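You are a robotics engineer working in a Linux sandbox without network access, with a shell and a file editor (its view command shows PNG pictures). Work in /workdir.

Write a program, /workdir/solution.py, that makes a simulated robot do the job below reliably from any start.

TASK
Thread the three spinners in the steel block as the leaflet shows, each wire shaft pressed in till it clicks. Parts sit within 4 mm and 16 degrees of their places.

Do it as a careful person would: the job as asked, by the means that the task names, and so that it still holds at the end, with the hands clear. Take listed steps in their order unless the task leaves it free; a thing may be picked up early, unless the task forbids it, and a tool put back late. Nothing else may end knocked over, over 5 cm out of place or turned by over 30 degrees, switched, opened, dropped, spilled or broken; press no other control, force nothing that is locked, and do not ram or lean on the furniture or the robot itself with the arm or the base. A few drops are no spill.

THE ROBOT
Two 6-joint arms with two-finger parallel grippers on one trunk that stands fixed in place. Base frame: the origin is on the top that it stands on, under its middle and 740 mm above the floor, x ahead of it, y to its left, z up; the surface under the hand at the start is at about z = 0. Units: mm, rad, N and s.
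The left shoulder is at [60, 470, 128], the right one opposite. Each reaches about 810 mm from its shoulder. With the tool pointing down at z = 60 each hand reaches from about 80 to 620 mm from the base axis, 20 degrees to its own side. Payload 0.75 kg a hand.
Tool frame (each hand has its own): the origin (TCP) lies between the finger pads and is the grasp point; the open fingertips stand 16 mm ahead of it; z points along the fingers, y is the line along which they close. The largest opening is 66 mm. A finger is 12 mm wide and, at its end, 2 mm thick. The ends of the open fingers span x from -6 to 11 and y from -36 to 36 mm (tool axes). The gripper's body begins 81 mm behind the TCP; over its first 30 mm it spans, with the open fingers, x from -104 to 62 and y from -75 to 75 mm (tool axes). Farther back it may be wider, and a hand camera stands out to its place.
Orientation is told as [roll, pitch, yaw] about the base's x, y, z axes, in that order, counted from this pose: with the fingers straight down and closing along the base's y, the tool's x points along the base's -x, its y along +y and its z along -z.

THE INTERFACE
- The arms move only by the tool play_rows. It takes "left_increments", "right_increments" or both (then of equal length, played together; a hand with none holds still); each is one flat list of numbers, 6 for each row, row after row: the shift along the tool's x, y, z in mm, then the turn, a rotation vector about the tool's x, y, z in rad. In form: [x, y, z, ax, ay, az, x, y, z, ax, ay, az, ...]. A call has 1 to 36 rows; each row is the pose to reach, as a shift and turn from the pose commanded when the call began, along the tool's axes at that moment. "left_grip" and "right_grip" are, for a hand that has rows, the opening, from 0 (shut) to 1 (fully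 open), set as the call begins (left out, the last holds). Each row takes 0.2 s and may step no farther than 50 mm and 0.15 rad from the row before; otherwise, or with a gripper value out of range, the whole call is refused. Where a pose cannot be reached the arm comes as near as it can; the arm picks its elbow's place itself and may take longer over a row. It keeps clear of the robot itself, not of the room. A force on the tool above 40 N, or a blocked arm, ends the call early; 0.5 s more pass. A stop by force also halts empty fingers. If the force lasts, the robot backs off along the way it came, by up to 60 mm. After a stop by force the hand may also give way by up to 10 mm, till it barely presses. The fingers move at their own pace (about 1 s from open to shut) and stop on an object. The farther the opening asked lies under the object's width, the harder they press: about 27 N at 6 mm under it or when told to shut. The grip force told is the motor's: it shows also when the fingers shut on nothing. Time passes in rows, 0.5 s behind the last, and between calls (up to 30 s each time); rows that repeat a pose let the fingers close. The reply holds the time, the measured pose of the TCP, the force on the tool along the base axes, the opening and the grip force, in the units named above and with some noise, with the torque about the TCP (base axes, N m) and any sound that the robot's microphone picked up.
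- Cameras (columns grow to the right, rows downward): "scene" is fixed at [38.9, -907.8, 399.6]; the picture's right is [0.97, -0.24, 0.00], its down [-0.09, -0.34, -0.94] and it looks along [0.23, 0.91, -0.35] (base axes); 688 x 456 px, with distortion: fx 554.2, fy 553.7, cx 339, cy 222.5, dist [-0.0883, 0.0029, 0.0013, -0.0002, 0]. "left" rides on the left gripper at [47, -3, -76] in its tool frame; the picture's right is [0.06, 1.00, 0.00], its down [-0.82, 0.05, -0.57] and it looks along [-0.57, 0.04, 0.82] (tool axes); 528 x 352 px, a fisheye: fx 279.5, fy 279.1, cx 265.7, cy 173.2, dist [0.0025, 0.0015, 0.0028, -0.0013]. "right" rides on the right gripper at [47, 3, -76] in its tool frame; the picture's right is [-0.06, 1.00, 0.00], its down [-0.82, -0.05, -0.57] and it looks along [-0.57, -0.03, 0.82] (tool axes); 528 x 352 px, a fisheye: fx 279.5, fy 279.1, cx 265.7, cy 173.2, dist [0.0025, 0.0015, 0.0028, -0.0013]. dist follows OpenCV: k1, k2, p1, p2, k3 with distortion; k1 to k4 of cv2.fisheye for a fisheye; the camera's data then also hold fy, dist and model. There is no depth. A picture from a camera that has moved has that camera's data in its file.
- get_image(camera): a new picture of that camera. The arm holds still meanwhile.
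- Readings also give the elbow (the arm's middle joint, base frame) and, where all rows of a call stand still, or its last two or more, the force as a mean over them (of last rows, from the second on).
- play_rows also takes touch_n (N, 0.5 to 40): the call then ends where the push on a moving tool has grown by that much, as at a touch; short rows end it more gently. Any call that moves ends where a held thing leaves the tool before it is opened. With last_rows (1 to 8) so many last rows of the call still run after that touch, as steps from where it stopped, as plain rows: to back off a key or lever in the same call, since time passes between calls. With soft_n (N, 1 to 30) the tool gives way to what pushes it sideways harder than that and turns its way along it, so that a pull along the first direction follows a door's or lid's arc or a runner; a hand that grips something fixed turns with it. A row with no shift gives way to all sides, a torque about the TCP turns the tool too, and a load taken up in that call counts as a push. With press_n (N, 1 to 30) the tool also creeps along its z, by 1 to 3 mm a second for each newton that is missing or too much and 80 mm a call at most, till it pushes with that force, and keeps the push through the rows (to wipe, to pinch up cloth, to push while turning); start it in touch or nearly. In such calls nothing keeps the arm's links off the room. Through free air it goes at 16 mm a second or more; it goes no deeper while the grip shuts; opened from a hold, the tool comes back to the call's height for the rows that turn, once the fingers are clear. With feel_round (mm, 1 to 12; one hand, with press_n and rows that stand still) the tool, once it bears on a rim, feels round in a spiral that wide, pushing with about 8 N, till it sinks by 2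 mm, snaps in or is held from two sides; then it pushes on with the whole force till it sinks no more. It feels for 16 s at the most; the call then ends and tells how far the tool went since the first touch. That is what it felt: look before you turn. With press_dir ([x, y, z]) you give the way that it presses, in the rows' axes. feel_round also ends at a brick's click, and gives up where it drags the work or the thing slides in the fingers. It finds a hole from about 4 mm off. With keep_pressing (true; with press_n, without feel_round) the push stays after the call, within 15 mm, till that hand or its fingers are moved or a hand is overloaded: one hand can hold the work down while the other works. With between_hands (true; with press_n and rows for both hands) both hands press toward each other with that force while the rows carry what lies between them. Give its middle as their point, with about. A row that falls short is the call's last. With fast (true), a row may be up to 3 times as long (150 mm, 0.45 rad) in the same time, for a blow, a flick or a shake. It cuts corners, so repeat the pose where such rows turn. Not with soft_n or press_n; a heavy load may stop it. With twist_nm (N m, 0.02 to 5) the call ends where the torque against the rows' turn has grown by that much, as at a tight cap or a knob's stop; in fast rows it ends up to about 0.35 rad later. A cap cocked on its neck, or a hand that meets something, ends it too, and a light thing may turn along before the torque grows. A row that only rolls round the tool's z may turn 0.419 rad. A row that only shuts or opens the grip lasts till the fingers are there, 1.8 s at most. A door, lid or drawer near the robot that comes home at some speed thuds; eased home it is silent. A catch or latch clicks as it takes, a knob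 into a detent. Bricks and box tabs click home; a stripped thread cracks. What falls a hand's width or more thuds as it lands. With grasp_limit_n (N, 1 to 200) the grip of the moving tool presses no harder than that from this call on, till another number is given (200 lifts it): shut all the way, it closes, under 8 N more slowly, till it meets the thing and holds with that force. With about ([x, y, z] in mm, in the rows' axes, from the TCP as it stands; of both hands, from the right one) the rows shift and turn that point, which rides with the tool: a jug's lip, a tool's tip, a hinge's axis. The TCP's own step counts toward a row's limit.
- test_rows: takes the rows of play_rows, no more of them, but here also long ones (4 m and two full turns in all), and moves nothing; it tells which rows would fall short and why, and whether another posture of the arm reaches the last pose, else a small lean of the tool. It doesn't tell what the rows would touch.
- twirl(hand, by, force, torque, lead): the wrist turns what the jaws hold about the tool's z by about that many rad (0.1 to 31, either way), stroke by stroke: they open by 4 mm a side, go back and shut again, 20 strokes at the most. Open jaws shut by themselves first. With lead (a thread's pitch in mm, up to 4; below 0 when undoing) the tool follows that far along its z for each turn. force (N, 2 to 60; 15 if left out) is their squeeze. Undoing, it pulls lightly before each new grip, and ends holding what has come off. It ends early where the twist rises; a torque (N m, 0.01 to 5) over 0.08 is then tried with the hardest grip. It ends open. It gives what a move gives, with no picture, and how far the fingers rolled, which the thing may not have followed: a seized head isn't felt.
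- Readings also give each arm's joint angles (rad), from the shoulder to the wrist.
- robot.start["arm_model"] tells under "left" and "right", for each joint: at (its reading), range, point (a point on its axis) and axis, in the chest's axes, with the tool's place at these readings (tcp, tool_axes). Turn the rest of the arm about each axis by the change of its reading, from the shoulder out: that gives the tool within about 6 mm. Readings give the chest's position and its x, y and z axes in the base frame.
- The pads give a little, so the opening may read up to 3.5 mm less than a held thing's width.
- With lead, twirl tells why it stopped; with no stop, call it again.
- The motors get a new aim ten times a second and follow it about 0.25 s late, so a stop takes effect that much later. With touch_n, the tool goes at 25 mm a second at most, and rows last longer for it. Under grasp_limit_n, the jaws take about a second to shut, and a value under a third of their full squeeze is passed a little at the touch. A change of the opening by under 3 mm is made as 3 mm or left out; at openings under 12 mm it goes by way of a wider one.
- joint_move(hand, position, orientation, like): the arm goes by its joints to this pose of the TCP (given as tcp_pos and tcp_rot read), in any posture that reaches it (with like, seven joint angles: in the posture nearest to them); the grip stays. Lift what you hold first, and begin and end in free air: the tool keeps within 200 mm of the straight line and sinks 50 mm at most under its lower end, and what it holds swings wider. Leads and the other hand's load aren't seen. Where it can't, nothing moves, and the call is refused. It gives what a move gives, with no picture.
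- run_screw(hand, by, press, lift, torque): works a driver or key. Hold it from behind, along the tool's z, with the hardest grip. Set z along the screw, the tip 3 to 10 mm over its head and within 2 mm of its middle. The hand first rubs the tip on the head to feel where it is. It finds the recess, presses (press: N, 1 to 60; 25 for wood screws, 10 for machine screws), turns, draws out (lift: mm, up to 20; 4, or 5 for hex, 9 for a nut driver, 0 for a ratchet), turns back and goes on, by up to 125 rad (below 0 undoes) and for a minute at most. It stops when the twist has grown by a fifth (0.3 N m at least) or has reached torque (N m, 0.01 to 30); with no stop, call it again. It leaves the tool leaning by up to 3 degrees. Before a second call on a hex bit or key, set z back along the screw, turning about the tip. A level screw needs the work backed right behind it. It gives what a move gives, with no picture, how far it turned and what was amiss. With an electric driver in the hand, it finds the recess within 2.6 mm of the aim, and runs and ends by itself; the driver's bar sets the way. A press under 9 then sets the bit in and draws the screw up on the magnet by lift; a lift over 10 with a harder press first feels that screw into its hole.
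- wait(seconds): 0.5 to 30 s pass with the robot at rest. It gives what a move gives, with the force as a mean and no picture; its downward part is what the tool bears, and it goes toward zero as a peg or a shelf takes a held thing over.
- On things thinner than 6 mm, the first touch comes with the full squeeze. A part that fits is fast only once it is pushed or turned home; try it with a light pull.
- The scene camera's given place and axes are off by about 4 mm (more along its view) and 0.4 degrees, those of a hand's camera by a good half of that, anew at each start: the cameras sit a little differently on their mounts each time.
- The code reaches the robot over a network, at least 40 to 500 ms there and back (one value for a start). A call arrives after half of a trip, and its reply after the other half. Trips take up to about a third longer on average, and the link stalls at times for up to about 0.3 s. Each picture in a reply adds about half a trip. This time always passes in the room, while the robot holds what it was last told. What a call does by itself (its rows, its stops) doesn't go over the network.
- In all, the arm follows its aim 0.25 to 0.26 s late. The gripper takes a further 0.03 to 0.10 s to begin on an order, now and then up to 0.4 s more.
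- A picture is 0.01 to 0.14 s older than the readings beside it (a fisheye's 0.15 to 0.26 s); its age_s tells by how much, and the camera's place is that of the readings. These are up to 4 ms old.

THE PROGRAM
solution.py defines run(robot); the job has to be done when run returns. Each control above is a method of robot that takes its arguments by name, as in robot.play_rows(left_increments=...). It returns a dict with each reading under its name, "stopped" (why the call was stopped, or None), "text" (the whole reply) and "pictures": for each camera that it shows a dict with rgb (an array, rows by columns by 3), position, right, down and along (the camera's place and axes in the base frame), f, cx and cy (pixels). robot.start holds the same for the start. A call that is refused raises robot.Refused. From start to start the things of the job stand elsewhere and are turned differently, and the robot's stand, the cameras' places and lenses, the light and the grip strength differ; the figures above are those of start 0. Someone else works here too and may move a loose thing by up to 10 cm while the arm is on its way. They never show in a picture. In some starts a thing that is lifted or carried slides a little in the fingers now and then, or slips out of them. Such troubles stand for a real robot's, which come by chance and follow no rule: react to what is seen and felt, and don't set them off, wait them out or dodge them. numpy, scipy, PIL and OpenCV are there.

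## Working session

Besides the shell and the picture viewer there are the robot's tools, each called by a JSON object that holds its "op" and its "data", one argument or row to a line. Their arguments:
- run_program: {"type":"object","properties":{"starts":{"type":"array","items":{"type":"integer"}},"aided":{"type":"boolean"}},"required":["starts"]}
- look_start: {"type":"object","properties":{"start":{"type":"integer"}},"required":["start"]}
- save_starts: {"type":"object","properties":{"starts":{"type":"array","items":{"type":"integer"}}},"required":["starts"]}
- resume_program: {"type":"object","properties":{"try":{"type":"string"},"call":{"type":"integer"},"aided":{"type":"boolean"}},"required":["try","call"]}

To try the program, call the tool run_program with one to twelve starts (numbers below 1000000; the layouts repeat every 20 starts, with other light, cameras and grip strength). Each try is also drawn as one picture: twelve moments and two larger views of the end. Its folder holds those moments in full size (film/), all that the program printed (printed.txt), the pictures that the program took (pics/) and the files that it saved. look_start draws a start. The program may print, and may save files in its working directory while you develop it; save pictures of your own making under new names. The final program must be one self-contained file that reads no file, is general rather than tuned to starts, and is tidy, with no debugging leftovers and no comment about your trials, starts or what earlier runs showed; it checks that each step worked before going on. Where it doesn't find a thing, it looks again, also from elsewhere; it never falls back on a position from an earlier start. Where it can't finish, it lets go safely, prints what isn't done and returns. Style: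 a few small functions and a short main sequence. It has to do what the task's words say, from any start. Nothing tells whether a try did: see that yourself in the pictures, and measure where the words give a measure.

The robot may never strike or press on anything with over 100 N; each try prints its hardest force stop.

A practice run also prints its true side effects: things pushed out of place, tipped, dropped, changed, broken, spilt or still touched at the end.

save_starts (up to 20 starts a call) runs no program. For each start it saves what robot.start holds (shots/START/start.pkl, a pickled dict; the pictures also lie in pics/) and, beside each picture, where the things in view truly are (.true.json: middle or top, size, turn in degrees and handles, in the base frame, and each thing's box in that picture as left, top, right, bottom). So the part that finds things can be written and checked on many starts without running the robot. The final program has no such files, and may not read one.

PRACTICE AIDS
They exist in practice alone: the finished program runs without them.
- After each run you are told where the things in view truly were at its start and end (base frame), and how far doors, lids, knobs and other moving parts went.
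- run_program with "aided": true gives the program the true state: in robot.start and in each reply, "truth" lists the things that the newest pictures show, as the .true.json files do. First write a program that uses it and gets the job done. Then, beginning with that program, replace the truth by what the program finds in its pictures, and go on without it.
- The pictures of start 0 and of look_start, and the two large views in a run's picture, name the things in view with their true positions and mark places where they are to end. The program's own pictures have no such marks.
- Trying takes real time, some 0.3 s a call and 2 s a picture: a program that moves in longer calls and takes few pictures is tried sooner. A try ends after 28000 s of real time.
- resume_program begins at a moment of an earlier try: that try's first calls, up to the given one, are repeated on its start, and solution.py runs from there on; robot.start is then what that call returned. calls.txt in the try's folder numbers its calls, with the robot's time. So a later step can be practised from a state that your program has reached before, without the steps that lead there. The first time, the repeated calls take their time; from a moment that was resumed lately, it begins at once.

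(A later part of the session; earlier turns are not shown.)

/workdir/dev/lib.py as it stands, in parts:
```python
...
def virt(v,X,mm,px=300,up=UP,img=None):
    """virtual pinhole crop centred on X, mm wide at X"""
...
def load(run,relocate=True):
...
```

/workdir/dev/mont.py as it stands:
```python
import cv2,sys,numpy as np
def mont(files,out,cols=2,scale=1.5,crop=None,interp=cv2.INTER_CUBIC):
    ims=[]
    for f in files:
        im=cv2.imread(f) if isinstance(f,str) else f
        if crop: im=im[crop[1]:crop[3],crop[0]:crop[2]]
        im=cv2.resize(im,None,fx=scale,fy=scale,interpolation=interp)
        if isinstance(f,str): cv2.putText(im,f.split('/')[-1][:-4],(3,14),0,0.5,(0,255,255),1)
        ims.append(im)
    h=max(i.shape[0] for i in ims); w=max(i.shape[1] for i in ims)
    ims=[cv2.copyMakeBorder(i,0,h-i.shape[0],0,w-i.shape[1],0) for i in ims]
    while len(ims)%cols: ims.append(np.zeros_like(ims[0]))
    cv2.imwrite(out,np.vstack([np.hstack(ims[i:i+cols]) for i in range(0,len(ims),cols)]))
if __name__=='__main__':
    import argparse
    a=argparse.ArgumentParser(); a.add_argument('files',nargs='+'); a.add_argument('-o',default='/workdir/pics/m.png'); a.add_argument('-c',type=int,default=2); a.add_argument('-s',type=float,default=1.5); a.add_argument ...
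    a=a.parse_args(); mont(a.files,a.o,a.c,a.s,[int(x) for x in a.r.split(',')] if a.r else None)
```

```bash
cd /workdir && cat src/66_plan.py dev/devhook.py dev/lib.py dev/fake.py dev/m7.py
```

```text
# ---------------------------------------------------------------- choosing grasps and postures

class Site:
    """Where a kind of thing can be held: its width there, the ends of the line on which the pads touch, and a cost."""

    def __init__(self, width, low, high, cost=0.0, force=200.0):
        self.width, self.touch, self.cost, self.force = width, np.linspace(low, high, 6), cost, force


SITES = {'wire': [Site(8.5, 2 * UP, 2 * UP)],
         'skirt': [Site(15.0, 37 * UP, 46 * UP), Site(29.6, 8 * UP, 14 * UP, 6.0, 8.0)],
         'weight': [Site(14.0, 5 * UP, 12 * UP)],
         'bead': [Site(13.0, 6 * UP, 6 * UP)],
         'blade': [Site(9.0, 3 * UP, 13 * UP), Site(33.4, (20.5, 0, -12.5), (22.0, 0, -15.5), 4.0, 12.0)]}
# The height on each kind's axis that has to meet the hole or the wire's tip.
MOUTH = {'wire': EYE_END, 'skirt': 34.0, 'weight': 0.0, 'bead': 0.0, 'blade': 0.0}
SKIRT_SEAT = 8.0


class Held(Sighting):
    """A thing in a hand, told in the tool's frame."""

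    def __init__(self, thing, site):
        super().__init__(thing.shape, thing.p, thing.R)
        self.site, self.score = site, thing.score

    def tool_pose(self, foot, axes):
        """The TCP and the tool's axes that put the thing in this pose."""
        R = axes @ self.R.T
        return foot - R @ self.p, R

    def load(self):
        """A few balls that hold the thing."""
        points = self.balls[:, :3] if self.shape is not WIRE else np.vstack([self.balls[:, :3], self.at(EYE_END * UP)])
        points = points[np.unique(points // 9, axis=0, return_index=True)[1]]
        return np.c_[points, np.full(len(points), 3.0)]


def seat_of(bench, colour, shape):
    """Where the foot of the next thing at this station is to end."""
    stack = bench.stacks[colour]
    if shape is WIRE:
        return bench.hole(colour) + 3 * UP
    if shape.kind == 'skirt':
        return stack[0].at((0, 0, SKIRT_SEAT))
    top = stack[-1].p[2] + max(piece.points[:, 2].max() for piece in stack[-1].shape.pieces if piece.hull)
    return stack[0].at((0, 0, top - stack[0].p[2]))


def entry_of(bench, colour, shape):
    """The point that the mouth of the next thing at this station has to pass."""
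    return bench.hole(colour) if shape is WIRE else bench.stacks[colour][0].at((0, 0, WIRE_TIP))


def room_cost(room, q, opening, least=0.6):
    """The cost of how little room each posture leaves; infinite where there is too little."""
    fine, cost = room.hand.arm.allows(q, 0.06), np.full(len(q), np.inf)
    if fine.any():
        front, rest = room.gaps(q[fine], opening)
        cost[fine] = np.where((front > least) & (rest > 4), short_of(front, 3.0, 1.6) + short_of(rest, 14, 6), np.inf)
    return cost


def descents(bench, room, colour, held, headings):
    """For each heading of a held thing over its station: a cost, and how far above its seat the hand has to let go."""
    kind, arm = held.shape.kind, room.hand.arm
    seat, entry = seat_of(bench, colour, held.shape), entry_of(bench, colour, held.shape)
    fall = entry[2] - seat[2] - MOUTH[kind]
    above = np.r_[fall + max(MOUTH[kind], 0) + 20, np.maximum(fall - 7, 0) * np.array([1, 0.7, 0.45, 0.25, 0.12]), 3, 1]
    q = arm.inverse(*held.tool_pose((seat + above[:, None] * UP)[:, None], about(2, headings)))
    costs = np.full(q.shape[:2], np.inf)
    for k in range(len(above)):
        going = np.isfinite(costs[k - 1]) & (abs(q[k] - q[k - 1]).max(1) < 1.2) if k else np.ones(len(headings), bool)
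        costs[k, going] = room_cost(room, q[k, going], held.site.width + 3, -0.5) + arm.strain(q[k, going]) * (1 if k < 2 else 0.3)
    total = np.maximum.accumulate(np.nan_to_num(costs, nan=np.inf, posinf=np.inf))[1:] + above[1:, None] / (0.5 if kind == 'wire' else 12)
    return total.min(0), above[1:][total.argmin(0)]


def heading_error(bench, heading):
    return wrap(heading - np.arctan2(bench.block.R[1, 0], bench.block.R[0, 0]) - BLADE_HEADING)


def best_descent(bench, room, colour, held, step=6):
    """The cost, the thing's heading and the height of letting go for the best way to bring it down at its station."""
    headings = np.radians(np.arange(0, 360, step)) - heading_error(bench, 0.0)
    costs, above = descents(bench, room, colour, held, headings)
    if held.shape.kind == 'blade':
        off = abs(heading_error(bench, headings))
        costs = costs + 0.8 * (off > 0.01) + 0.3 * off
    return costs.min(), headings[costs.argmin()], above[costs.argmin()]


def holds(shape, site):
    """Ways to hold a shape at a site: the TCP and the tool's axes in its frame, a cost, and groups of like ways.

    A wire is held with a corner of the fingertips just above its flange, to press on it there.
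    """
    sides = np.arange(0, 360, 10) if shape.kind != 'blade' else (0, 180) if site.cost else np.r_[-20:21:10, 160:201:10]
    if shape is WIRE:
        lean, side, z = grid(np.radians((-50, -45, 45, 50, 55)), np.radians(sides), 16).T
        x = np.where(lean > 0, 8.0, -3.5)
    else:
        lean, side, x, z = grid(np.radians(np.arange(-170, 181, 10)), np.radians(sides), (-5.5, -3, 0, 2.5, 5, 7.5, 10), (8, 10.5, 12.5, 14.5)).T
    R, pad, middle = tool_axes(side, lean), np.c_[x, 0 * x, z], site.touch.mean(0)
    on_pad = pad[:, None] + (site.touch - middle) @ R
    firm = np.clip(np.minimum(7.25 - abs(on_pad[..., 0] - 2.25), 16 - on_pad[..., 2]) / 5, 0, 1).mean(1)
    cost = site.cost + (shape.kind == 'blade') * 8 * np.sin(side) ** 2
    if shape is not WIRE:
        cost += np.where(firm > 0.15, 5 * (1 - firm) ** 2, np.inf)
    return middle - apply(R, pad), R, cost, lean + 10 * (shape.kind == 'blade') * (np.cos(side) < 0)


def threading_cost(bench, hand, colour):
    """Rates a way of holding a thing by how well it can be seen and brought down at this station."""
    room = bench.room(hand)

    def cost(held):
        lean = np.arctan2(-held.axis[0], -held.axis[2])
        if abs(lean) > 1.95:
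            return np.inf
        sight = 0.5 * (lean - 0.5) ** 2 if lean > 0 else 0.4 + 1.2 * min(-2 * lean, 1) + 0.3 * lean ** 2
        return sight + best_descent(bench, room, colour, held, 15)[0]
    return cost


class Grasp:
    def __init__(self, hand, thing, site, p, R, opening, cost):
        self.hand, self.thing, self.site, self.p, self.R, self.opening, self.cost = hand, thing, site, p, R, opening, cost


def plan_grasp(bench, hand, thing, onward, near=None, limit=np.inf):
    """The best grasp of a thing that costs less than the limit, or None.

    onward rates each way of holding it for what is to follow; near are tool axes to keep to.
    """
    arm, room, best = hand.arm, bench.room(hand), None
    if thing.shape.kind != 'blade' and thing.axis[2] < 0.99:
        level = unit(np.cross(UP, thing.axis))
        thing.R = np.c_[np.cross(level, thing.axis), level, thing.axis]
    for site in SITES[thing.shape.kind]:
        local_p, local_R, cost, group = holds(thing.shape, site)
        p, R = thing.at(local_p), thing.R @ local_R
        q = arm.inverse(p, R)
        cost = cost + arm.strain(q) + 6 * R[:, 2, 1] ** 2 + 0.4 * R[:, 2, 0] ** 2
        if near is not None:
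            cost += np.minimum(4 * np.linalg.norm(rotvec(R @ near.T), axis=1), 1.0)
        cost[~(arm.allows(q, 0.08) & (R[:, 2, 2] < -0.3) & (cost < limit))] = np.inf
        for value in np.unique(group[np.isfinite(cost)]):
            k = np.flatnonzero(group == value)[cost[group == value].argmin()]
            cost[group == value] += onward(Held(thing.in_frame(p[k], R[k]), site))
        order = np.argsort(cost)
        for first in range(0, len(order), 150):
            some = order[first:first + 150]
            some = some[cost[some] < limit]
            if not len(some):
                break
            own = ((thing.balls[:, :3] - p[some, None]) @ R[some]).astype(np.float32)
            some = some[np.min([solid.gap(own, site.width + 2).min(1) for solid in GRIPPER], 0) > 0]
            for slack, extra in ((13.0, 0.0), (8.0, 0.8)):
                total = cost[some] + extra + approach_cost(room, p[some], R[some], site.width + slack)
                if total.min(initial=np.inf) < limit:
                    k, limit = some[total.argmin()], total.min()
                    best = Grasp(hand, thing, site, p[k], R[k], site.width + slack, limit)
    return best


def approach_cost(room, p, R, opening):
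    """The cost of the tightest place on the way along the fingers to each pose."""
    worst = np.zeros(len(p))
    for back in (0, 8, 16, 26):
        going = np.isfinite(worst)
        q = room.hand.arm.inverse(p[going] - back * R[going, :, 2], R[going])
        worst[going] = np.maximum(worst[going], room_cost(room, q, opening))
    return worst


def viewpoint(room, points, p, R, cost, load=None):
    """The best of these tool poses for a picture of some points, as joint angles."""
    hand, (eye, axes) = room.hand, room.hand.mount()
    q = hand.arm.inverse(p, R)
    local = (points - p[:, None]) @ R - eye
    rays, away = unit(local), np.linalg.norm(local, axis=-1)
    seen = (abs(hand.lens.pixels(local @ axes) - hand.lens.centre) < [235, 155]).all(-1)
    seen &= np.min([finger.hit(eye, rays, hand.opening, 2.0) for finger in FINGERS], 0) > away
    for ball in () if load is None else load:
        seen &= np.linalg.norm(np.cross(rays, ball[:3] - eye), axis=-1) > ball[3] + 3
    gap = room.room_at(q, hand.opening, load)
    cost = np.where(gap > 5, cost + 6 * (1 - seen.mean(1)) + away.mean(1) / 50 + short_of(gap, 14, 7) + hand.arm.strain(q), np.inf)
    if np.isinf(cost.min()):
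        raise Stopped('no place to look from')
    return q[cost.argmin()]


def viewpoints_beside(room, points, p, R, load=None):
    """Two postures for pictures of some points, to either side of a pose and with its axes."""
    aside = unit(R[:, 1] * [1, 1, 0])
    frame, found = np.array([np.cross(aside, UP), aside, UP]), []
    for side in (-1, 1):
        offsets = grid((-60, -40, -20, 0, 20, 40, 60), side * np.array([-5, 8, 18, 28, 40]), (-30, -15, 0, 15, 35, 60, 100))
        cost = np.linalg.norm(offsets[:, ::2], axis=1) / 70 + ((offsets[:, 1] * side - 30) / 16) ** 2
        found.append(viewpoint(room, points, p + offsets @ frame, R, cost, load))
    return sorted(found, key=lambda q: np.linalg.norm(q - room.hand.joints))


def side_view(room, thing):
    """A posture near the present one for a picture of a thing from the side."""
    heading, lean, y, z = grid(np.radians(np.arange(0, 360, 15)), np.radians((20, 35, 50)), (-10, 10), (38, 60)).T
    R = tool_axes(heading, lean)
    p = thing.middle - apply(R, np.c_[0 * y + 15, y, z])
    cost = np.linalg.norm(np.nan_to_num(room.hand.arm.inverse(p, R)) - room.hand.joints, axis=1) + (lean - 0.8) ** 2
    return viewpoint(room, few(thing.balls), p, R, cost)


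def few(balls):
    return balls[::len(balls) // 25 + 1, :3]
import pickle, time
np.set_printoptions(precision=2, suppress=True, linewidth=200)
SHOTS = []
def keep(v, tag):
    SHOTS.append(dict(tag=tag, side=v.hand.side, rgb=v.rgb, read=v.read, opening=v.opening, p=v.p, R=v.R, tool_p=v.tool_p, tool_R=v.tool_R))
    return v
def dump(hands, **more):
    pickle.dump(dict(shots=SHOTS, errors={h.side: h.errors for h in hands}, mounts={h.side: h.mounts for h in hands}, log=LOG, **more), open('D.pkl', 'wb'))
LOG = []
_read = Hand.read
def _logged(self, reply):
    _read(self, reply)
    LOG.append(dict(side=self.side, t=reply['t'], q=self.q.copy(), aim=getattr(self, 'going', self.q).copy(), F=np.r_[reply[self.name + '_force'], reply[self.name + '_moment']], tag=TAG[0], lag=self.lag.copy(), op=self.opening, gf=reply[self.name + '_gripper_force']))
Hand.read = _logged
TAG = ['']
def resume(robot, hands, run):
    D = pickle.load(open('/workdir/runs/%s/D.pkl' % run, 'rb')); t = robot.start['t']
    for h in hands:
        h.errors, h.mounts = D['errors'][h.side], D['mounts'][h.side]
        l = [l for l in D['log'] if l['side'] == h.side and l['t'] <= t + 0.05][-1]
        h.aim = h.going = l['aim'].copy(); h.lag = l.get('lag', h.lag).copy(); h.read(robot.start)
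    return D
_init = Hand.__init__
def _init2(self, robot, name):
    robot.start.setdefault('pictures', {})
    if name not in robot.start['pictures']: robot.start['pictures'][name] = dict(f=279.5, fy=279.1, cx=265.7, cy=173.2, dist=[0.0025, 0.0015, 0.0028, -0.0013])
    _init(self, robot, name)
Hand.__init__ = _init2
import sys,glob,pickle,json,time
for f in sorted(glob.glob('/workdir/src/[0-8]*.py')): exec(compile(open(f).read(),f,'exec'),globals())
np.set_printoptions(precision=2,suppress=True,linewidth=220,sign=' ')
sys.path.insert(0,'/workdir/dev')
from mont import mont
def virt(v,X,mm,px=300,up=UP,img=None):
    """virtual pinhole crop centred on X, mm wide at X"""
    d=np.linalg.norm(X-v.p); z=(X-v.p)/d; x=np.cross(z,up)
    if np.linalg.norm(x)<0.15: x=v.R[:,0]-z*(v.R[:,0]@z)
    x=unit(x); y=np.cross(z,x)
    g=(np.arange(px)-(px-1)/2)*mm/px; G=X+g[None,:,None]*x+g[:,None,None]*y
    u=v.pixels(G).astype(np.float32)
    im=cv2.remap(v.rgb if img is None else img,u[...,0],u[...,1],cv2.INTER_CUBIC)[...,::-1].copy()
    def pr(P):
        r=np.asarray(P,float)-v.p; r=r*(d/(r@z))[...,None]+v.p-X
        return np.stack([r@x,r@y],-1)*px/mm+(px-1)/2
    return im,pr
def ortho(v,centre,mm,res,z,yaw=0):
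    g=(np.arange(int(mm/res))-(int(mm/res)-1)/2)*res; R=about(2,yaw)
    G=np.r_[centre[:2],z]-g[:,None,None]*R[:,0]-g[None,:,None]*R[:,1]
    u=v.pixels(G).astype(np.float32); return cv2.remap(v.rgb,u[...,0],u[...,1],cv2.INTER_CUBIC)[...,::-1].copy()
class FakeHand:
    def __init__(s,side,pic): s.side=side; s.arm=Arm(side); s.as_read=Arm(side); s.lens=Lens(pic); s.errors=np.zeros(12); s.mounts=[]; s.name='right' if side>0 else 'left'
    def mount(s):
        m=np.mean(s.mounts,0); R=turn(m[3:]); return m[:3]+R@s.errors[6:9],R@turn(s.errors[9:])
def load_old(run,errors=None):
    P=pickle.load(open(run+'/D.pkl','rb'))[0]; H={}; V=[]
    for p in P:
        s=1 if p['side']=='right' else -1
        h=H.setdefault(s,FakeHand(s,p['pic'])); h.q=p['q0']; h.opening=p['opening']
        h.mounts.append(np.r_[p['R'].T@(p['pic']['position']-p['p']),rotvec(p['R'].T@camera_axes(p['pic']))])
        v=View(h,p['pic']); v.tag=p['tag']; v.truth=p['truth']; V.append(v)
    if errors is not None:
        H[-1].errors,H[1].errors=np.array(errors[0]),np.array(errors[1])
    for v in V: v.locate()
    return V,H
PIC0=dict(f=279.5,fy=279.1,cx=265.7,cy=173.2,dist=[0.0025,0.0015,0.0028,-0.0013])
def load(run,relocate=True):
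    D=pickle.load(open(f'/workdir/runs/{run}/D.pkl','rb')); H={}; V=[]
    for s in D['errors']: H[s]=FakeHand(s,PIC0); H[s].errors=D['errors'][s]; H[s].mounts=D['mounts'][s]; H[s].arm.__dict__.update(D.get('arms',{}).get(s,{}))
    for d in D['shots']:
        v=View.__new__(View); v.__dict__.update(d); v.hand=H[d['side']]; v.lens=v.hand.lens; v.even=v.clear=None
        if relocate: v.locate()
        V.append(v)
    for s in H:
        H[s].grey=D['grey'][s] if 'grey' in D else table_grey([v for v in V if v.hand.side==s and v.tag=='survey']) if V[0].tag=='survey' else np.array({-1:[111.,107,101],1:[122.,120,115]}[s])
    return V,H,D
def draw(v,fs,X=None,mm=80,px=260,label=None):
    if not isinstance(fs,(list,tuple)): fs=[fs]
    im,pr=virt(v,fs[0].middle if X is None else X,mm,px,img=v.balanced())
    for f in fs:
        sp,nr,w=outline(f.shape,((v.p-f.p)@f.R)[None])
        for u,ww in zip(pr(f.at(sp[0])),w[0]):
            if ww>0 and abs(u).max()<5000: cv2.circle(im,(int(u[0]*16),int(u[1]*16)),12,(255,255,0),-1,cv2.LINE_AA,4)
    if label: cv2.putText(im,label,(2,11),0,0.4,(0,255,255),1)
    return im
def seeing(V,X,n=8,margin=3):
    c=[v for v in V if np.isinf(v.to_fingers(unit(X-v.p)[None],margin))[0] and (abs(v.pixels(X)-[264,176])<[250,162]).all()]
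    return sorted(c,key=lambda v:np.linalg.norm(v.p-X))[:n]
def vray(v,X,mm,px,uv,up=UP):
    X=np.asarray(X,float); d=np.linalg.norm(X-v.p); z=(X-v.p)/d; x=np.cross(z,up)
    if np.linalg.norm(x)<0.15: x=v.R[:,0]-z*(v.R[:,0]@z)
    x=unit(x); y=np.cross(z,x); g=(np.array(uv,float)-(px-1)/2)*mm/px
    return unit(X+g[0]*x+g[1]*y-v.p)
def tri(L):
    o=np.array([v.p for v,r in L]); r=np.array([r for v,r in L]); X=crossing(o,r)
    return X,np.linalg.norm(np.cross(X-o,r),axis=1)
def offline_bench(s,redo=False):
    V,H,D=load('026_start%d'%s); hands=(H[-1],H[1]); b=Bench(hands); b.leaflet=find_leaflet(D['spots'])
    fn='/workdir/dev/bench%d.pkl'%s
    if redo or not os.path.exists(fn):
        b.take_stock(V); pickle.dump(([(x.p,x.R) for x in (b.boards[-1],b.boards[1],b.block)],[(str(x.shape),x.p,x.R) for x in b.loose]),open(fn,'wb'))
    F,L=pickle.load(open(fn,'rb')); b.views=V; b.boards={-1:Sighting(BOARD,*F[0]),1:Sighting(BOARD,*F[1])}; b.block=Sighting(BLOCK,*F[2]); b.loose=[Sighting(SHAPES[n],p,R) for n,p,R in L]
    b.level()
    for h in hands: h.joints=parked(h); h.opening=66
    return b,D
import os
SHAPES={str(x):x for st in STEPS for x in st.values()}
"""kinematic dry run: python3 fake.py [run call]"""
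import sys,pickle,numpy as np,os
from scipy.spatial.transform import Rotation
S={}; exec(compile(open('/workdir/solution.py').read(),'solution.py','exec'),S)
turn=S['turn']; forward=lambda q,s:S['Arm'](s).forward(q); inverse=lambda p,R,s,b:S['Arm'](s).inverse(p,R)
class Robot:
    Refused=ValueError
    def __init__(s,q=None,t=0):
        s.q=q or {'left':np.array([0.906,0.295,1.204,0.003,1.651,0.902]),'right':np.array([1.047,0.216,1.319,-0.002,1.618,1.045])}; s.op={'left':66,'right':66}; s.t=t; s.calls=0; s.pics=0
        s.start=s.reply(); s.start['pictures']={n:s.pic(n) for n in s.q}
    def side(s,n): return 1 if n=='right' else -1
    def reply(s):
        r={'t':s.t,'stopped':None,'text':'','pictures':{}}; s.calls+=1
        for n,q in s.q.items():
            p,R=forward(q,s.side(n))[:2]; r.update({n+'_tcp_pos':p,n+'_tcp_rot':Rotation.from_matrix(R@S['TOOL_DOWN']).as_euler('xyz'),n+'_joint angles':np.insert(q,2,0),n+'_opening':s.op[n],n+'_force':[0,0,0],n+'_moment':[0,0,0],n+'_gripper_force':0})
        return r
    def pic(s,n):
        p,R=forward(s.q[n],s.side(n))[:2]; C=R@turn([-0.48,-0.48,1.5])
        return dict(rgb=np.zeros((352,528,3),np.uint8),position=p+R@[47,0,-76],right=C[:,0],down=C[:,1],along=C[:,2],f=279.5,fy=279.1,cx=265.7,cy=173.2,dist=[0.0025,0.0015,0.0028,-0.0013])
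    def get_image(s,camera): s.pics+=1; return {'pictures':{camera:s.pic(camera)}}
    def wait(s,seconds): s.t+=seconds; return s.reply()
    def joint_move(s,hand,position,orientation,like): s.q[hand]=np.delete(like,2); return s.reply()
    def play_rows(s,**k):
        for n in s.q:
            if n+'_increments' in k:
                p,R=forward(s.q[n],s.side(n))[:2]; rows=np.reshape(k[n+'_increments'],(-1,6)); s.t+=0.5+0.2*len(rows); assert len(rows)<=36
                for r in rows:
                    c=[inverse(p+R@r[:3],R@turn(r[3:]),s.side(n),b) for b in (1,-1)]; c=[s.q[n]+S['wrap'](x-s.q[n]) for x in c]; s.q[n]=min(c,key=lambda x:abs(x-s.q[n]).sum())
                    assert np.isfinite(s.q[n]).all()
                if n+'_grip' in k: s.op[n]=66*k[n+'_grip']
        return s.reply()
if __name__=='__main__':
    os.chdir('/tmp'); q=None; t=0
    if len(sys.argv)>1:
        t=float(sys.argv[2]); D=pickle.load(open(f'/workdir/runs/{sys.argv[1]}/D.pkl','rb')); q={n:[l for l in D['log'] if l['side']==sd and l['t']<=t+0.05][-1]['aim'] for n,sd in (('left',-1),('right',1))}
    r=Robot(q,t); S['run'](r); print('calls',r.calls,'pics',r.pics,'t',r.t)
def run(robot):
    hands=Hand(robot,'left'),Hand(robot,'right'); T={}
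    gi=robot.get_image
    class Rb:
        def __getattr__(s,k): return getattr(robot,k)
        def get_image(s,camera):
            r=gi(camera=camera)
            for x in (r.get('truth') or []):
                if isinstance(x,dict): T[(x['name'],tuple(x['centre']))]=x
            return r
    for h in hands: h.robot=Rb()
    for h in hands: h.sync()
    V=survey(hands)
    try:
        t=time.process_time(); spots,fit=calibrate(hands,V); print(len(spots),fit,time.process_time()-t,[h.errors[:6]*57.3 for h in hands])
    except Exception as e: print(repr(e)); spots=None
    for v in V: keep(v,'survey')
    dump(hands,truth=list(T.values()),spots=spots,scene=robot.start['pictures']['scene'] if 'scene' in robot.start['pictures'] else None)
```

View /workdir/start0/pics/000_scene.png

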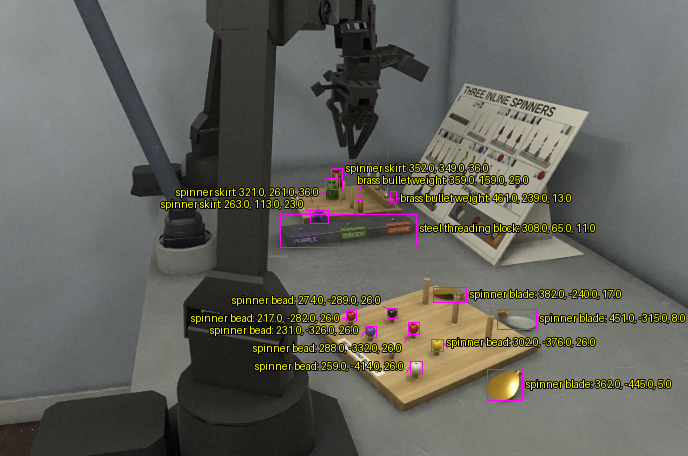

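View /workdir/pics/leaflet.png

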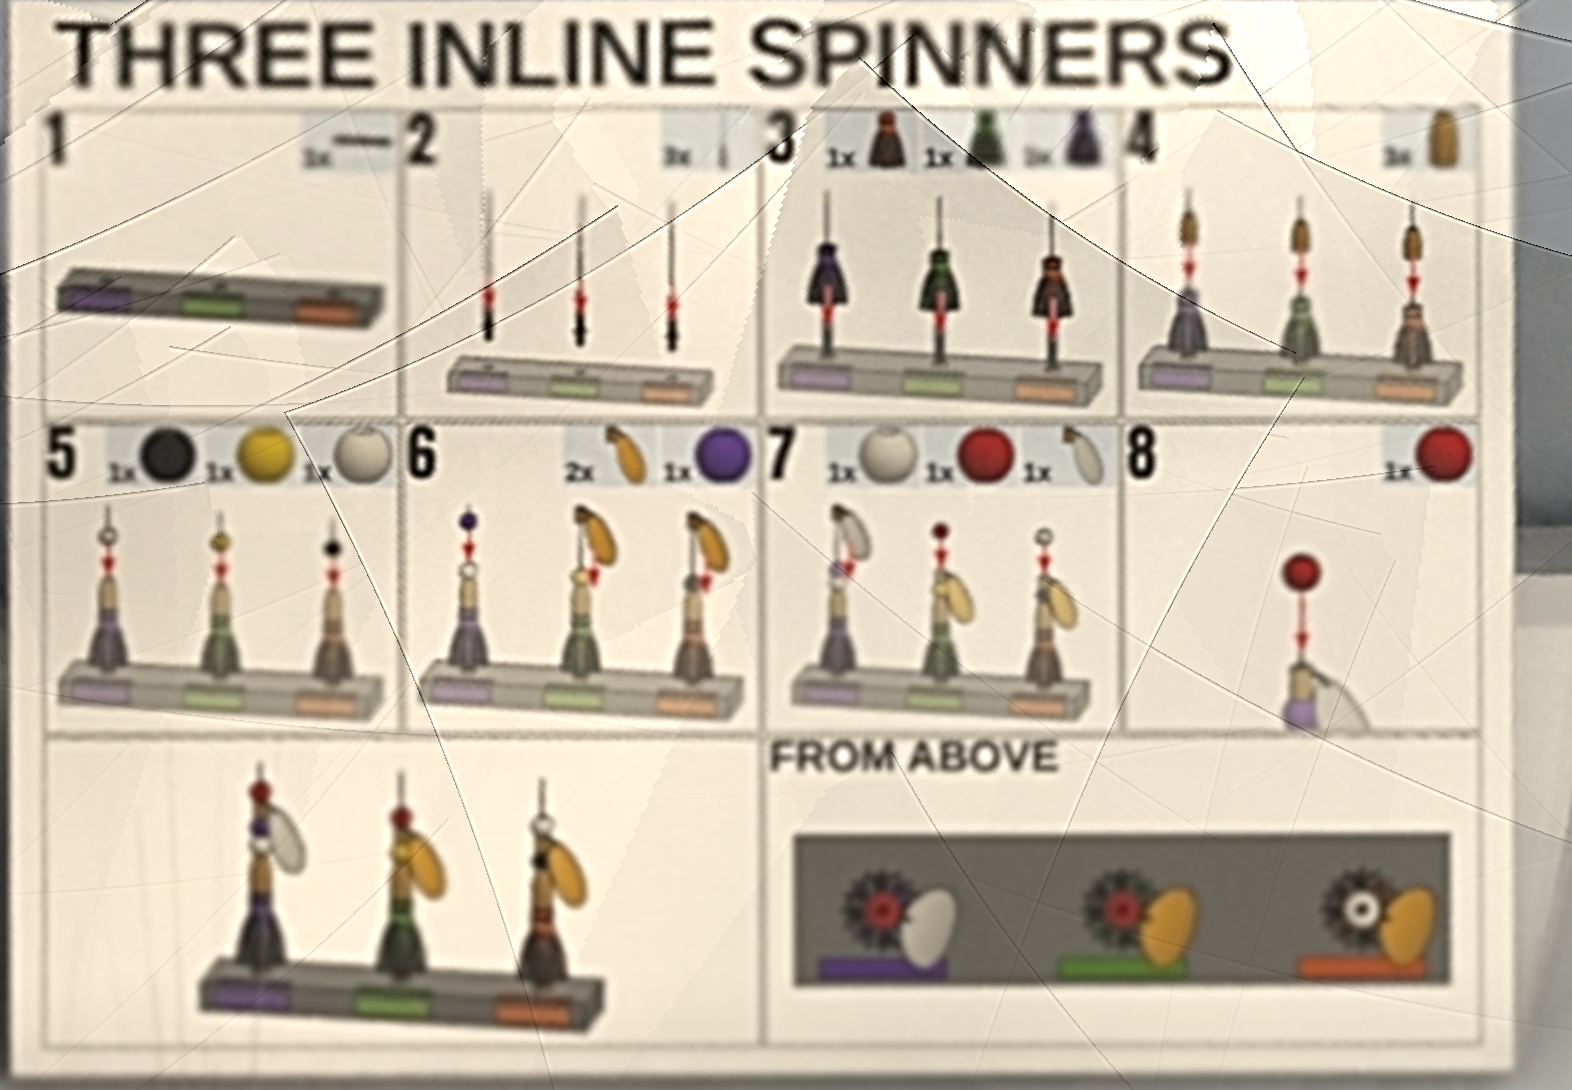

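```bash
cd /workdir && cat dev/m5.py dev/m6.py; cat dev/t27.py dev/t31.py dev/refine.py; ls runs | tail -30; cat runs/026_start0/calls.txt | tail -5
```

```text
def room9():
    B=[rod((x,y,0),(x,y,180),8) for x,y in ((417,300),(426,238),(435,176))]
    B+=[rod((412,325,25),(435,155,25),18)]
    B+=[rod((x,y,12),(x,y,70),r) for x,y,r in ((266,299,16),(350,166,16),(341,230,5),(333,292,5))]
    B+=[rod((x,y,12),(x,y,36),8) for x,y in ((303,200),(354,287),(272,160),(265,222))]
    B+=[rod((378,400,15),(378,420,15),17),rod((342,345,7),(342,363,7),7)]
    B+=[rod((x,y,12),(x,y,85),5) for x,y in ((371,-253),(364,-317),(358,-380))]
    B+=[rod((x,y,12),(x,y,32),7) for x,y in ((232,-376),(241,-284),(236,-330),(290,-312),(286,-358),(246,-238),(295,-267))]
    B+=[np.array([[340,-329,12,20],[430,-370,5,20],[281,-387,12,20.]])]
    B+=[rod((0,0,0),(-150,0,500),60,30)]
    S=[Slab((333,232,6),about(2,np.radians(8)),(110,100,6)),Slab((310,-310,6),about(2,np.radians(-6)),(110,100,6)),Slab((331,-10,11),about(2,np.radians(166)),(130,30,11)),
       Slab((505+70+10,20,120),about(1,np.radians(30)),(12,220,160)),Slab((0,1595,0),np.eye(3),(2000,1000,2000)),Slab((0,-1595,0),np.eye(3),(2000,1000,2000))]
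    return np.vstack(B),S
CAL=[[0.006363, 0.004304, 0.000909, -0.043011, 0.020802, -0.034083, -0.309362, -4.157966, 1.024074, -0.000412, 0.001016, 0.001395], [0.002416, 0.000345, 0.001117, 0.017455, -0.015117, -0.029081, 1.052687, 1.577068, 4.229184, -0.001258, 0.003723, 0.002831]]

def travel(h,goal,B,S,op=66,need=10):
    rng=np.random.default_rng(0); q0=h.joints
    need=min(need,np.min(clearance(np.array([q0,goal]),h.side,op,B,S))-1)
    def free(a,b):
        q=np.linspace(a,b,int(abs(a-b).max()/0.03)+2)
        if not within_limits(q,0.03).all(): return False
        f,g=clearance(q,h.side,op,B,S); m=np.minimum(f,g)
        return m.min()>need
    if free(q0,goal): return h.swing(goal)
    for k in range(400):
        mid=(q0+goal)/2+rng.normal(size=6)*np.array([1,1,1,.5,1,.5])*(0.1+k*0.002)+[0,0,-0.2,0,0,0]
        if free(q0,mid) and free(mid,goal): h.swing(mid); return h.swing(goal)
    raise Stopped('no way')
def run(robot):
    L,R=Hand(robot,'left'),Hand(robot,'right'); rad=np.radians
    resume(robot,(L,R),'018_start9'); Rt=L.pose[1]
    def say(t): print(t,L.pose[0],np.degrees(rotvec(L.pose[1]@Rt.T)),'F',L.reply['left_force'],L.opening,[l for l in L.reply['text'].split('\n') if not l.startswith(('left','right','t:','chest'))])
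    try:
        say('start'); L.grip(16,4); p=np.array([330.3,-6.1,21.4+2+2.5+2])-Rt@[8,0,16]
        L.line(p,Rt,step=3); say('low'); L.grip(0,6); say('shut'); keep(L.look(),'in'); keep(R.look(),'side')
        p0,R0=forward(L.aim,-1)[:2]; base=L.aim.copy(); fwd=unit(Rt[:,2]*[1,1,0])
        for d in (4,8,12,16,20,25,30,35,40):
            aim=inverse(p0-[0,0,d]-0.2*d*fwd,R0,-1)
            L.send([(aim+L.aim)/2]+[aim]*3); say('d%d'%d)
            if 'click' in L.reply['text']: print(L.reply.keys()); break
        keep(L.look(),'in'); keep(R.look(),'side')
        L.send([(aim+base)/2,base,base,base]); say('back')
        L.grip(30,5); say('open'); keep(L.look(),'in'); keep(R.look(),'side')
        p=L.pose[0]; L.line(p-Rt[:,2]*30,Rt); L.line(p-Rt[:,2]*30+[0,0,100],Rt); keep(L.look(),'in')
    finally: dump((L,R))
def room9():
    B=[rod((x,y,0),(x,y,180),8) for x,y in ((417,300),(426,238),(435,176))]
    B+=[rod((412,325,25),(435,155,25),18)]
    B+=[rod((x,y,12),(x,y,70),r) for x,y,r in ((266,299,16),(350,166,16),(341,230,5),(333,292,5))]
    B+=[rod((x,y,12),(x,y,36),8) for x,y in ((303,200),(354,287),(272,160),(265,222))]
    B+=[rod((378,400,15),(378,420,15),17),rod((342,345,7),(342,363,7),7)]
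    B+=[rod((x,y,12),(x,y,85),5) for x,y in ((371,-253),(364,-317),(358,-380))]
    B+=[rod((x,y,12),(x,y,32),7) for x,y in ((232,-376),(241,-284),(236,-330),(290,-312),(286,-358),(246,-238),(295,-267))]
    B+=[np.array([[340,-329,12,20],[430,-370,5,20],[281,-387,12,20.]])]
    B+=[rod((0,0,0),(-150,0,500),60,30)]
    S=[Slab((333,232,6),about(2,np.radians(8)),(110,100,6)),Slab((310,-310,6),about(2,np.radians(-6)),(110,100,6)),Slab((331,-10,11),about(2,np.radians(166)),(130,30,11)),
       Slab((505+70+10,20,120),about(1,np.radians(30)),(12,220,160)),Slab((0,1595,0),np.eye(3),(2000,1000,2000)),Slab((0,-1595,0),np.eye(3),(2000,1000,2000))]
    return np.vstack(B),S
CAL=[[0.006363, 0.004304, 0.000909, -0.043011, 0.020802, -0.034083, -0.309362, -4.157966, 1.024074, -0.000412, 0.001016, 0.001395], [0.002416, 0.000345, 0.001117, 0.017455, -0.015117, -0.029081, 1.052687, 1.577068, 4.229184, -0.001258, 0.003723, 0.002831]]

def travel(h,goal,B,S,op=66,need=10):
    rng=np.random.default_rng(0); q0=h.joints
    need=min(need,np.min(clearance(np.array([q0,goal]),h.side,op,B,S))-1)
    def free(a,b):
        q=np.linspace(a,b,int(abs(a-b).max()/0.03)+2)
        if not within_limits(q,0.03).all(): return False
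        f,g=clearance(q,h.side,op,B,S); m=np.minimum(f,g)
        return m.min()>need
    if free(q0,goal): return h.swing(goal)
    for k in range(400):
        mid=(q0+goal)/2+rng.normal(size=6)*np.array([1,1,1,.5,1,.5])*(0.1+k*0.002)+[0,0,-0.2,0,0,0]
        if free(q0,mid) and free(mid,goal): h.swing(mid); return h.swing(goal)
    raise Stopped('no way')
def run(robot):
    L,R=Hand(robot,'left'),Hand(robot,'right'); rad=np.radians
    resume(robot,(L,R),'021_start9'); L.lag[:,[3,5]]=[[-4e-3]*2,[4e-3]*2]
    B,S=room9(); B=B[np.hypot(B[:,0]-426,B[:,1]-238)>1]; B=np.vstack([B,rod((330,-6,20),(330,-6,170),5)])
    TIP=np.array([330.6,-6.1,165.5])
    def say(h,t,p): print(t,h.pose[0]-p,'F',h.reply[h.name+'_force'],h.opening,[l for l in h.reply['text'].split('\n') if not l.startswith(('left','right','t:','chest'))])
    def job(h,o,G,head,lean,at,below,head2,op,tag,misses,deep):
        Rt=tool_axes(rad(head),rad(lean)); at=np.array(at,float); p=G-Rt@at
        h.grip(op,1); travel(h,inverse(p+[0,0,45],Rt,h.side),B,S,op)
        h.line(p+[0,0,8],Rt); h.line(p,Rt,step=4); keep(h.look(),tag+'pre'); h.grip(0,8); say(h,'shut',p); keep(h.look(),tag+'shut')
        at=(G-h.pose[0])@h.pose[1]; at[1]=0
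        h.line(h.pose[0]+[0,0,50],Rt,step=8); keep(h.look(),tag+'up'); h.line(p+[0,0,190],Rt,step=25)
        Rt=tool_axes(rad(head2),rad(lean)); p=TIP+[0,0,below]-Rt@at
        h.swing(inverse(p+[0,0,30],Rt,h.side))
        Ro=tool_axes(rad(55*o.side),rad(50)); travel(o,inverse(TIP-Ro@[-5,0,75],Ro,o.side),B,S)
        fwd=unit(Rt[:,2]*[1,1,0])
        for m in misses:
            h.line(p+[0,0,14]+fwd*m,Rt); h.line(p+[0,0,5]+fwd*m,Rt,step=3); say(h,'%s miss %g'%(tag,m),p+fwd*m)
            keep(h.look(),tag+'above'); keep(o.look(),tag+'obs')
            for z in (1,-3,-7): h.line(p+[0,0,z]+fwd*m,Rt,step=2,learn=z>0); say(h,' z%d'%z,p+fwd*m+[0,0,z])
            keep(h.look(),tag+'in'); keep(o.look(),tag+'obs')
        h.line(p+[0,0,-deep],Rt,step=3,learn=False); say(h,' deep',p+[0,0,-deep]); keep(h.look(),tag+'deep'); keep(o.look(),tag+'obs')
        p=h.pose[0]
        for d in (5,-5,0): h.line(p+fwd*d,Rt,step=3,learn=False); print(' wiggle',d,(h.pose[0]-p)@fwd)
        h.grip(op,6); say(h,' open',p); h.line(p-Rt[:,2]*40,Rt); keep(h.look(),tag+'free')
        travel(h,inverse(np.array([280,-300.*h.side,250]),tool_axes(0),h.side),B,S); keep(o.look(),tag+'obs')
        travel(o,inverse(np.array([280,-300.*o.side,250]),tool_axes(0),o.side),B,S)
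    try:
        R.line(R.pose[0]+[30,-20,60],tool_axes(0.6,0.2)); travel(R,inverse(np.array([280,-300.,250]),tool_axes(0),1),B,S)
        job(L,R,np.array([263,303.4,52]),45,25,[3,0,9],7,-55,36,'skirt',[0],22)
        job(L,R,np.array([299.8,204.7,26]),-15,25,[3,0,9],15,-55,30,'weight',[3,0],32)
        job(R,L,np.array([242.4,-281.3,25]),25,5,[3,0,10],6,60,26,'bead',[4.5,-3,1.5],20)
    finally: dump((L,R))
from lib import *
def lean_of(h): return np.degrees(np.arctan2(-h.axis[0],-h.axis[2]))
for s in map(int,sys.argv[1:]):
    b,D=offline_bench(s); out=[]; t=time.time()
    for step in STEPS:
        for colour in sorted(step,key=lambda c:-np.linalg.norm(b.hole(c)-b.hands[0].arm.shoulder)):
            shape=step[colour]; g=None
            for hand in b.hands:
                for th in [x for x in b.loose if x.shape is shape]:
                    if th.p[1]*hand.side>60: continue
                    g=plan_grasp(b,hand,th,threading_cost(b,hand,colour),limit=g.cost if g else 20) or g
            if g is None or g.cost>7:
                th=g.thing if g else [x for x in b.loose if x.shape is shape][0]; a=plan_grasp(b,b.hands[int(th.p[1]<0)],th,lambda h:0)
                out.append('ANY %s(%d,%s) %s'%(shape.kind,np.degrees(np.arccos(th.axis[2])),th.p.round(),'%.1f w%d'%(a.cost,a.site.width) if a else 'NONE'))
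            if g: th=g.thing
            if g and g.cost>=3:
                held=Held(th.in_frame(g.p,g.R),g.site); c,hd,ab=best_descent(b,b.room(g.hand,th),colour,held)
                out.append('%s%d:%.0f w%d c%.1f/%.1f%s%s'%(shape.kind[:2],np.degrees(np.arccos(th.axis[2])),lean_of(held),g.site.width,g.cost,c,' ^%d'%ab if ab>3 else '',' h%d'%np.degrees(heading_error(b,hd)) if shape.kind=='blade' else ''))
            b.loose.remove(th); b.stacks[colour].append(Sighting(shape,seat_of(b,colour,shape),about(2,-heading_error(b,0.))))
    print(s,'%.0fs'%(time.time()-t),' | '.join(out),flush=True)
from lib import *
for s,X in ((1,(463,-351)),(1,(390,-194)),(4,(484,174)),(9,(291,-373)),(10,(476,-181)),(10,(409,-329))):
    b,D=offline_bench(s); th=min(b.loose,key=lambda t:np.linalg.norm(t.p[:2]-X)); hand=b.hands[int(X[1]<0)]; b.loose=[x for x in b.loose if x is th or x.shape.kind==th.shape.kind]
    room=b.room(hand); g=plan_grasp(b,hand,th,lambda h:0); print(s,th.shape,th.p,'low',th.at(th.shape.points)[:,2].min().round(1),g and (g.cost,g.site.width))
    for site in SITES[th.shape.kind]:
        lp,lR,cost,group=holds(th.shape,site); p,R=th.at(lp),th.R@lR; q=hand.arm.inverse(p,R); ok=np.isfinite(cost)&hand.arm.allows(q,.08)&(R[:,2,2]<-.3); p,R,q,lp=p[ok],R[ok],q[ok],lp[ok]
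        own=np.min([x.gap((th.balls[:,:3]-p[:,None])@R,site.width+2).min(1) for x in GRIPPER],0); f,r=room.gaps(q,site.width+8); f2,_=Room(hand,b.other(hand),[],room.slabs).gaps(q,site.width+8)
        m=np.minimum(own,np.minimum(f-.6,r-4)); k=m.argmax(); print('   ',site.width,th.at(site.touch.mean(0)),ok.sum(),(own>0).sum(),(f>.6).sum(),(r>4).sum(),'best own %.1f front %.1f slabs %.1f rest %.1f'%(own[k],f[k],f2[k],r[k]))
from lib import *
def refine(make,x0,sd,inst,iters=5):
    """inst: list of (colour,p,R,views)"""
    x=np.array(x0,float); sd=np.array(sd,float); poses=[(p,R) for c,p,R,vs in inst]
    for it in range(iters):
        Sh={c:[make(c,x+d) for d in np.vstack([np.zeros(len(x)),np.diag(sd*.05)])] for c in {i[0] for i in inst}}
        N=np.eye(len(x)); g=-(x-x0)/sd; M=[]
        for k,(c,_,_,vs) in enumerate(inst):
            sh=Sh[c][0]; f=fit(Sighting(sh,*poses[k]),vs,blurs=(2,1.5,1,1)); poses[k]=(f.p,f.R); M.append(f.match)
            lev,off,tr,w,_=read_outline(sh,f.p,f.R,vs,1.2); eyes=(np.array([v.p for v in vs])-f.p)@f.R
            sp,nr,_=outline(sh,eyes); px=np.linalg.norm(sp-eyes[:,None],axis=-1)/280
            J=np.stack([((outline(s2,eyes)[0]-sp)*nr).sum(-1)/px/.05 for s2 in Sh[c][1:]],-1).reshape(-1,len(x)); J=np.clip(J,-30,30)
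            L=np.c_[lev.reshape(-1,6),np.ones(len(J))]; W=(tr*w).ravel()/1.44; r=off.ravel()
            LL=np.linalg.inv(L.T*W@L+np.diag([.01]*3+[3]*3+[25])); JL=J.T*W@L
            N+=J.T*W@J-JL@LL@JL.T; g+=J.T*W@r-JL@LL@(L.T*W@r)
        x+=np.linalg.solve(N,g)*sd; print('%.3f'%np.mean(M),x)
    print('   +-',np.sqrt(np.diag(np.linalg.inv(N)))*sd)
    return x,poses
def mblade(c,x): return Shape('blade',c,[Piece(spoon(*x[:8]),'brass' if c=='gold' else 'silver',60),Piece(lathe((x[8],0),(x[8],x[9])),'brass',28)]+holes(x[9]))
BL=([9,11,.45,47,31,.15,4,3,4.5,14],[2,2,.1,2,2,.1,2,2,.5,.3])
def mweight(c,x): return Shape('weight',c,[Piece(lathe(*zip(x[:6],np.array([0,2,6,13,20,26])*x[6]/26)),'brass',44)]+holes(x[6]))
WE=([5.5,6.7,7,6.7,5.6,4,26],[1,1,1,1,1,1,.5])
def mskirt(c,x): return Shape('skirt',c,[Piece(lathe((x[0],x[7]),(x[1],11),(x[2],23),(x[3],x[6])),c,48,.4),Piece(lathe((x[4],x[6]),(x[4],46.5),(x[5],48)),c,32)]+holes(48)[:1])
SK=([15.5,14.5,12,8,7.5,6,34,1],[1,1,1,1,1,1,2,1])
def mbead(c,x):
    h=np.linspace(-x[1],x[1],11); return Shape('bead',c,[Piece(lathe(*zip(np.sqrt(x[0]**2-h**2),h+6)),c,32)]+holes(12))
BE=([6.5,6],[.3,.1])
if __name__=='__main__':
    I=pickle.load(open('inst.pkl','rb')); VV={s:load('026_start%d'%s)[0] for s in range(12)}
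    for kind,mk,P in (('blade',mblade,BL),('weight',mweight,WE),('skirt',mskirt,SK)):
        inst=[(o[2],o[3],o[4],best_views(VV[o[0]],o[3])) for o in I if o[1]==kind and o[5]>.35 and abs(np.degrees(np.arccos(o[4][2,2]))-o[6]['tilt'])<10]
        print(kind,len(inst)); refine(mk,*P,inst)
009_start9
010_start9
011_start9
012_start9
013_start9
014_start9
015_start9
016_start9
017_start9
018_start9
019_start9
020_start9
021_start9
022_start9
023_start9
024_start0
024_start1
025_start0
026_start0
026_start1
026_start10
026_start11
026_start2
026_start3
026_start4
026_start5
026_start6
026_start7
026_start8
026_start9
58 114.2 s play_rows
59 114.4 s get_image
60 118.8 s play_rows
61 119.0 s get_image
62 121.2 s play_rows
```

```bash
cd /workdir/dev && cat mont.py && cat > t32.py <<'E'
from lib import *
V,H,D=load('023_start9')
TIP=np.array([330.6,-6.1,165.5]); ims=[]
for v in V:
    if v.tag.endswith(('above','deep','free')):
        im,pr=virt(v,TIP,70,300); cv2.putText(im,v.tag+' %d'%np.linalg.norm(v.p-TIP),(2,12),0,.45,(0,255,255),1); ims.append(im)
print(len(ims))
while len(ims)%6: ims.append(ims[0]*0)
cv2.imwrite('/workdir/pics/t32.png',np.vstack([np.hstack(ims[i:i+6]) for i in range(0,len(ims),6)]))
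E
python3 t32.py; grep -h -i -m3 "snap" ../runs/021_start9/printed.txt; tail -3 ../runs/021_start9/printed.txt | cut -c1-400; grep wiggle ../runs/023_start9/printed.txt
```

```text
import cv2,sys,numpy as np
def mont(files,out,cols=2,scale=1.5,crop=None,interp=cv2.INTER_CUBIC):
    ims=[]
    for f in files:
        im=cv2.imread(f) if isinstance(f,str) else f
        if crop: im=im[crop[1]:crop[3],crop[0]:crop[2]]
        im=cv2.resize(im,None,fx=scale,fy=scale,interpolation=interp)
        if isinstance(f,str): cv2.putText(im,f.split('/')[-1][:-4],(3,14),0,0.5,(0,255,255),1)
        ims.append(im)
    h=max(i.shape[0] for i in ims); w=max(i.shape[1] for i in ims)
    ims=[cv2.copyMakeBorder(i,0,h-i.shape[0],0,w-i.shape[1],0) for i in ims]
    while len(ims)%cols: ims.append(np.zeros_like(ims[0]))
    cv2.imwrite(out,np.vstack([np.hstack(ims[i:i+cols]) for i in range(0,len(ims),cols)]))
if __name__=='__main__':
    import argparse
    a=argparse.ArgumentParser(); a.add_argument('files',nargs='+'); a.add_argument('-o',default='/workdir/pics/m.png'); a.add_argument('-c',type=int,default=2); a.add_argument('-s',type=float,default=1.5); a.add_argument('-r',default=None)
    a=a.parse_args(); mont(a.files,a.o,a.c,a.s,[int(x) for x in a.r.split(',')] if a.r else None)
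12
d30 [327.76  -2.4   41.31] [-2.4  -1.03 -0.12] F [-5.5, 10.9, 25.5] 6.5 ['heard: snap']
d40 [327.85  -2.64  40.96] [-3.31 -1.45 -0.16] F [-8.9, 17.8, 34.2] 6.5 []
back [327.47  -2.23  41.9 ] [-0.22 -0.01 -0.01] F [-0.1, 1.9, -0.4] 6.5 []
open [326.27  -1.78  41.49] [-0.08  0.55  0.16] F [0.6, -2.0, 1.0] 30.3 []
 wiggle 5 2.0820603241649573
 wiggle -5 -4.483689017014987
 wiggle 0 -1.4256113758819358
 wiggle 5 2.6412681046628688
 wiggle -5 -2.120214041510931
 wiggle 0 -0.041464409265779205
 wiggle 5 5.081666313438413
 wiggle -5 -3.9729335986226384
 wiggle 0 -0.11734483945892443
```

View /workdir/pics/t32.png

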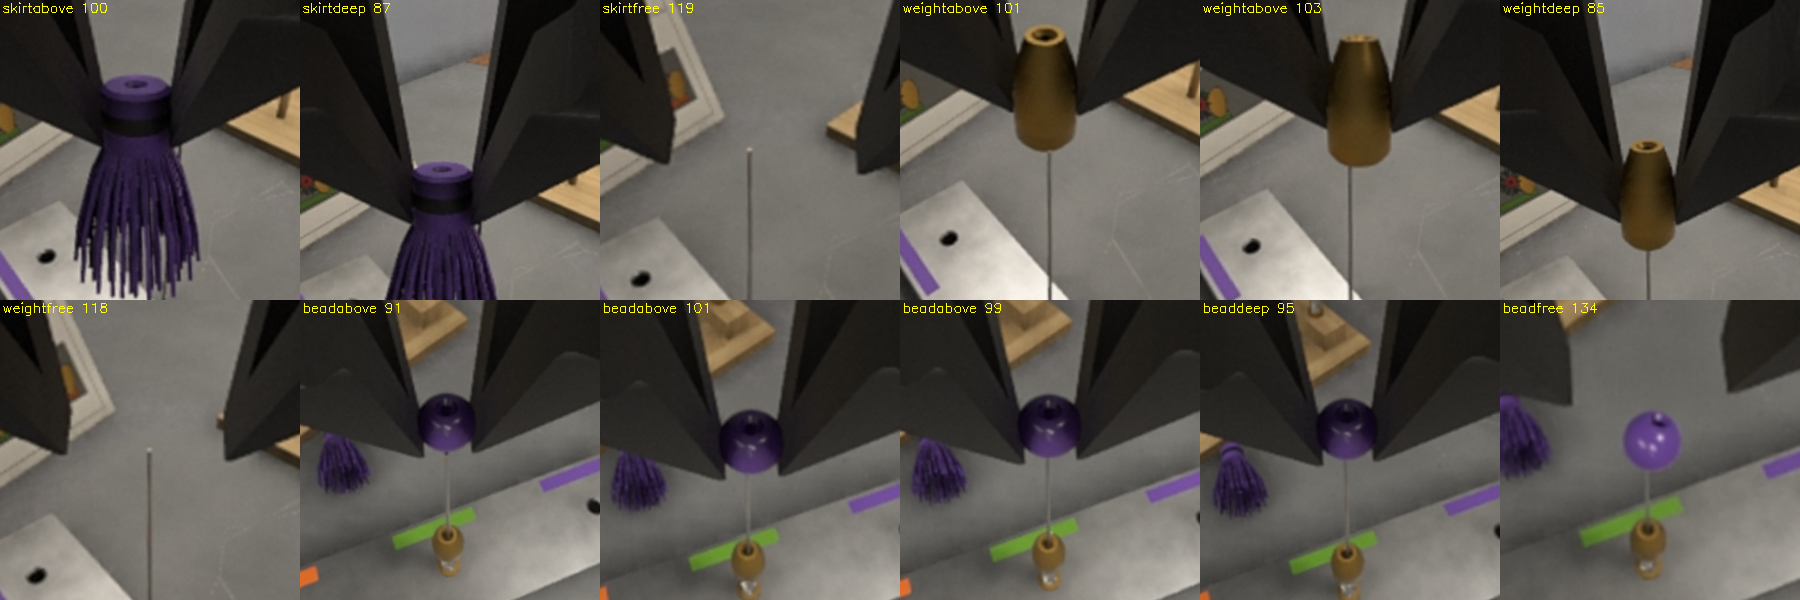

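```bash
cd /workdir && ls runs/026_start0 runs/026_start0/pics | head -20; du -sh runs; df -h /workdir | tail -1; head -5 runs/026_start0/calls.txt; python3 - <<'E'
import pickle,cv2,glob,numpy as np
D=pickle.load(open('/workdir/runs/026_start0/D.pkl','rb'))
f=sorted(glob.glob('/workdir/runs/026_start0/pics/*.png')); print(len(f),len(D['shots']))
for k in range(6): print(f[k],np.abs(cv2.imread(f[k])[...,::-1].astype(int)-D['shots'][0]['rgb']).max() if 'scene' not in f[k] else '')
E
```

```text
runs/026_start0:
D.pkl
calls.txt
film
film.png
pics
printed.txt
solution.py

runs/026_start0/pics:
000_left.json
000_left.png
000_right.json
000_right.png
000_scene.json
000_scene.png
008_left.json
008_left.png
010_left.json
010_left.png
783M	runs
/dev/vda        252G  2.3G   79G   3% /
1 0.9 s joint_move
2 1.7 s joint_move
3 5.3 s play_rows
4 8.8 s play_rows
5 12.7 s play_rows
31 28
/workdir/runs/026_start0/pics/000_left.png 196
/workdir/runs/026_start0/pics/000_right.png 240
/workdir/runs/026_start0/pics/000_scene.png 
/workdir/runs/026_start0/pics/008_left.png 0
/workdir/runs/026_start0/pics/010_left.png 228
/workdir/runs/026_start0/pics/013_left.png 199
```

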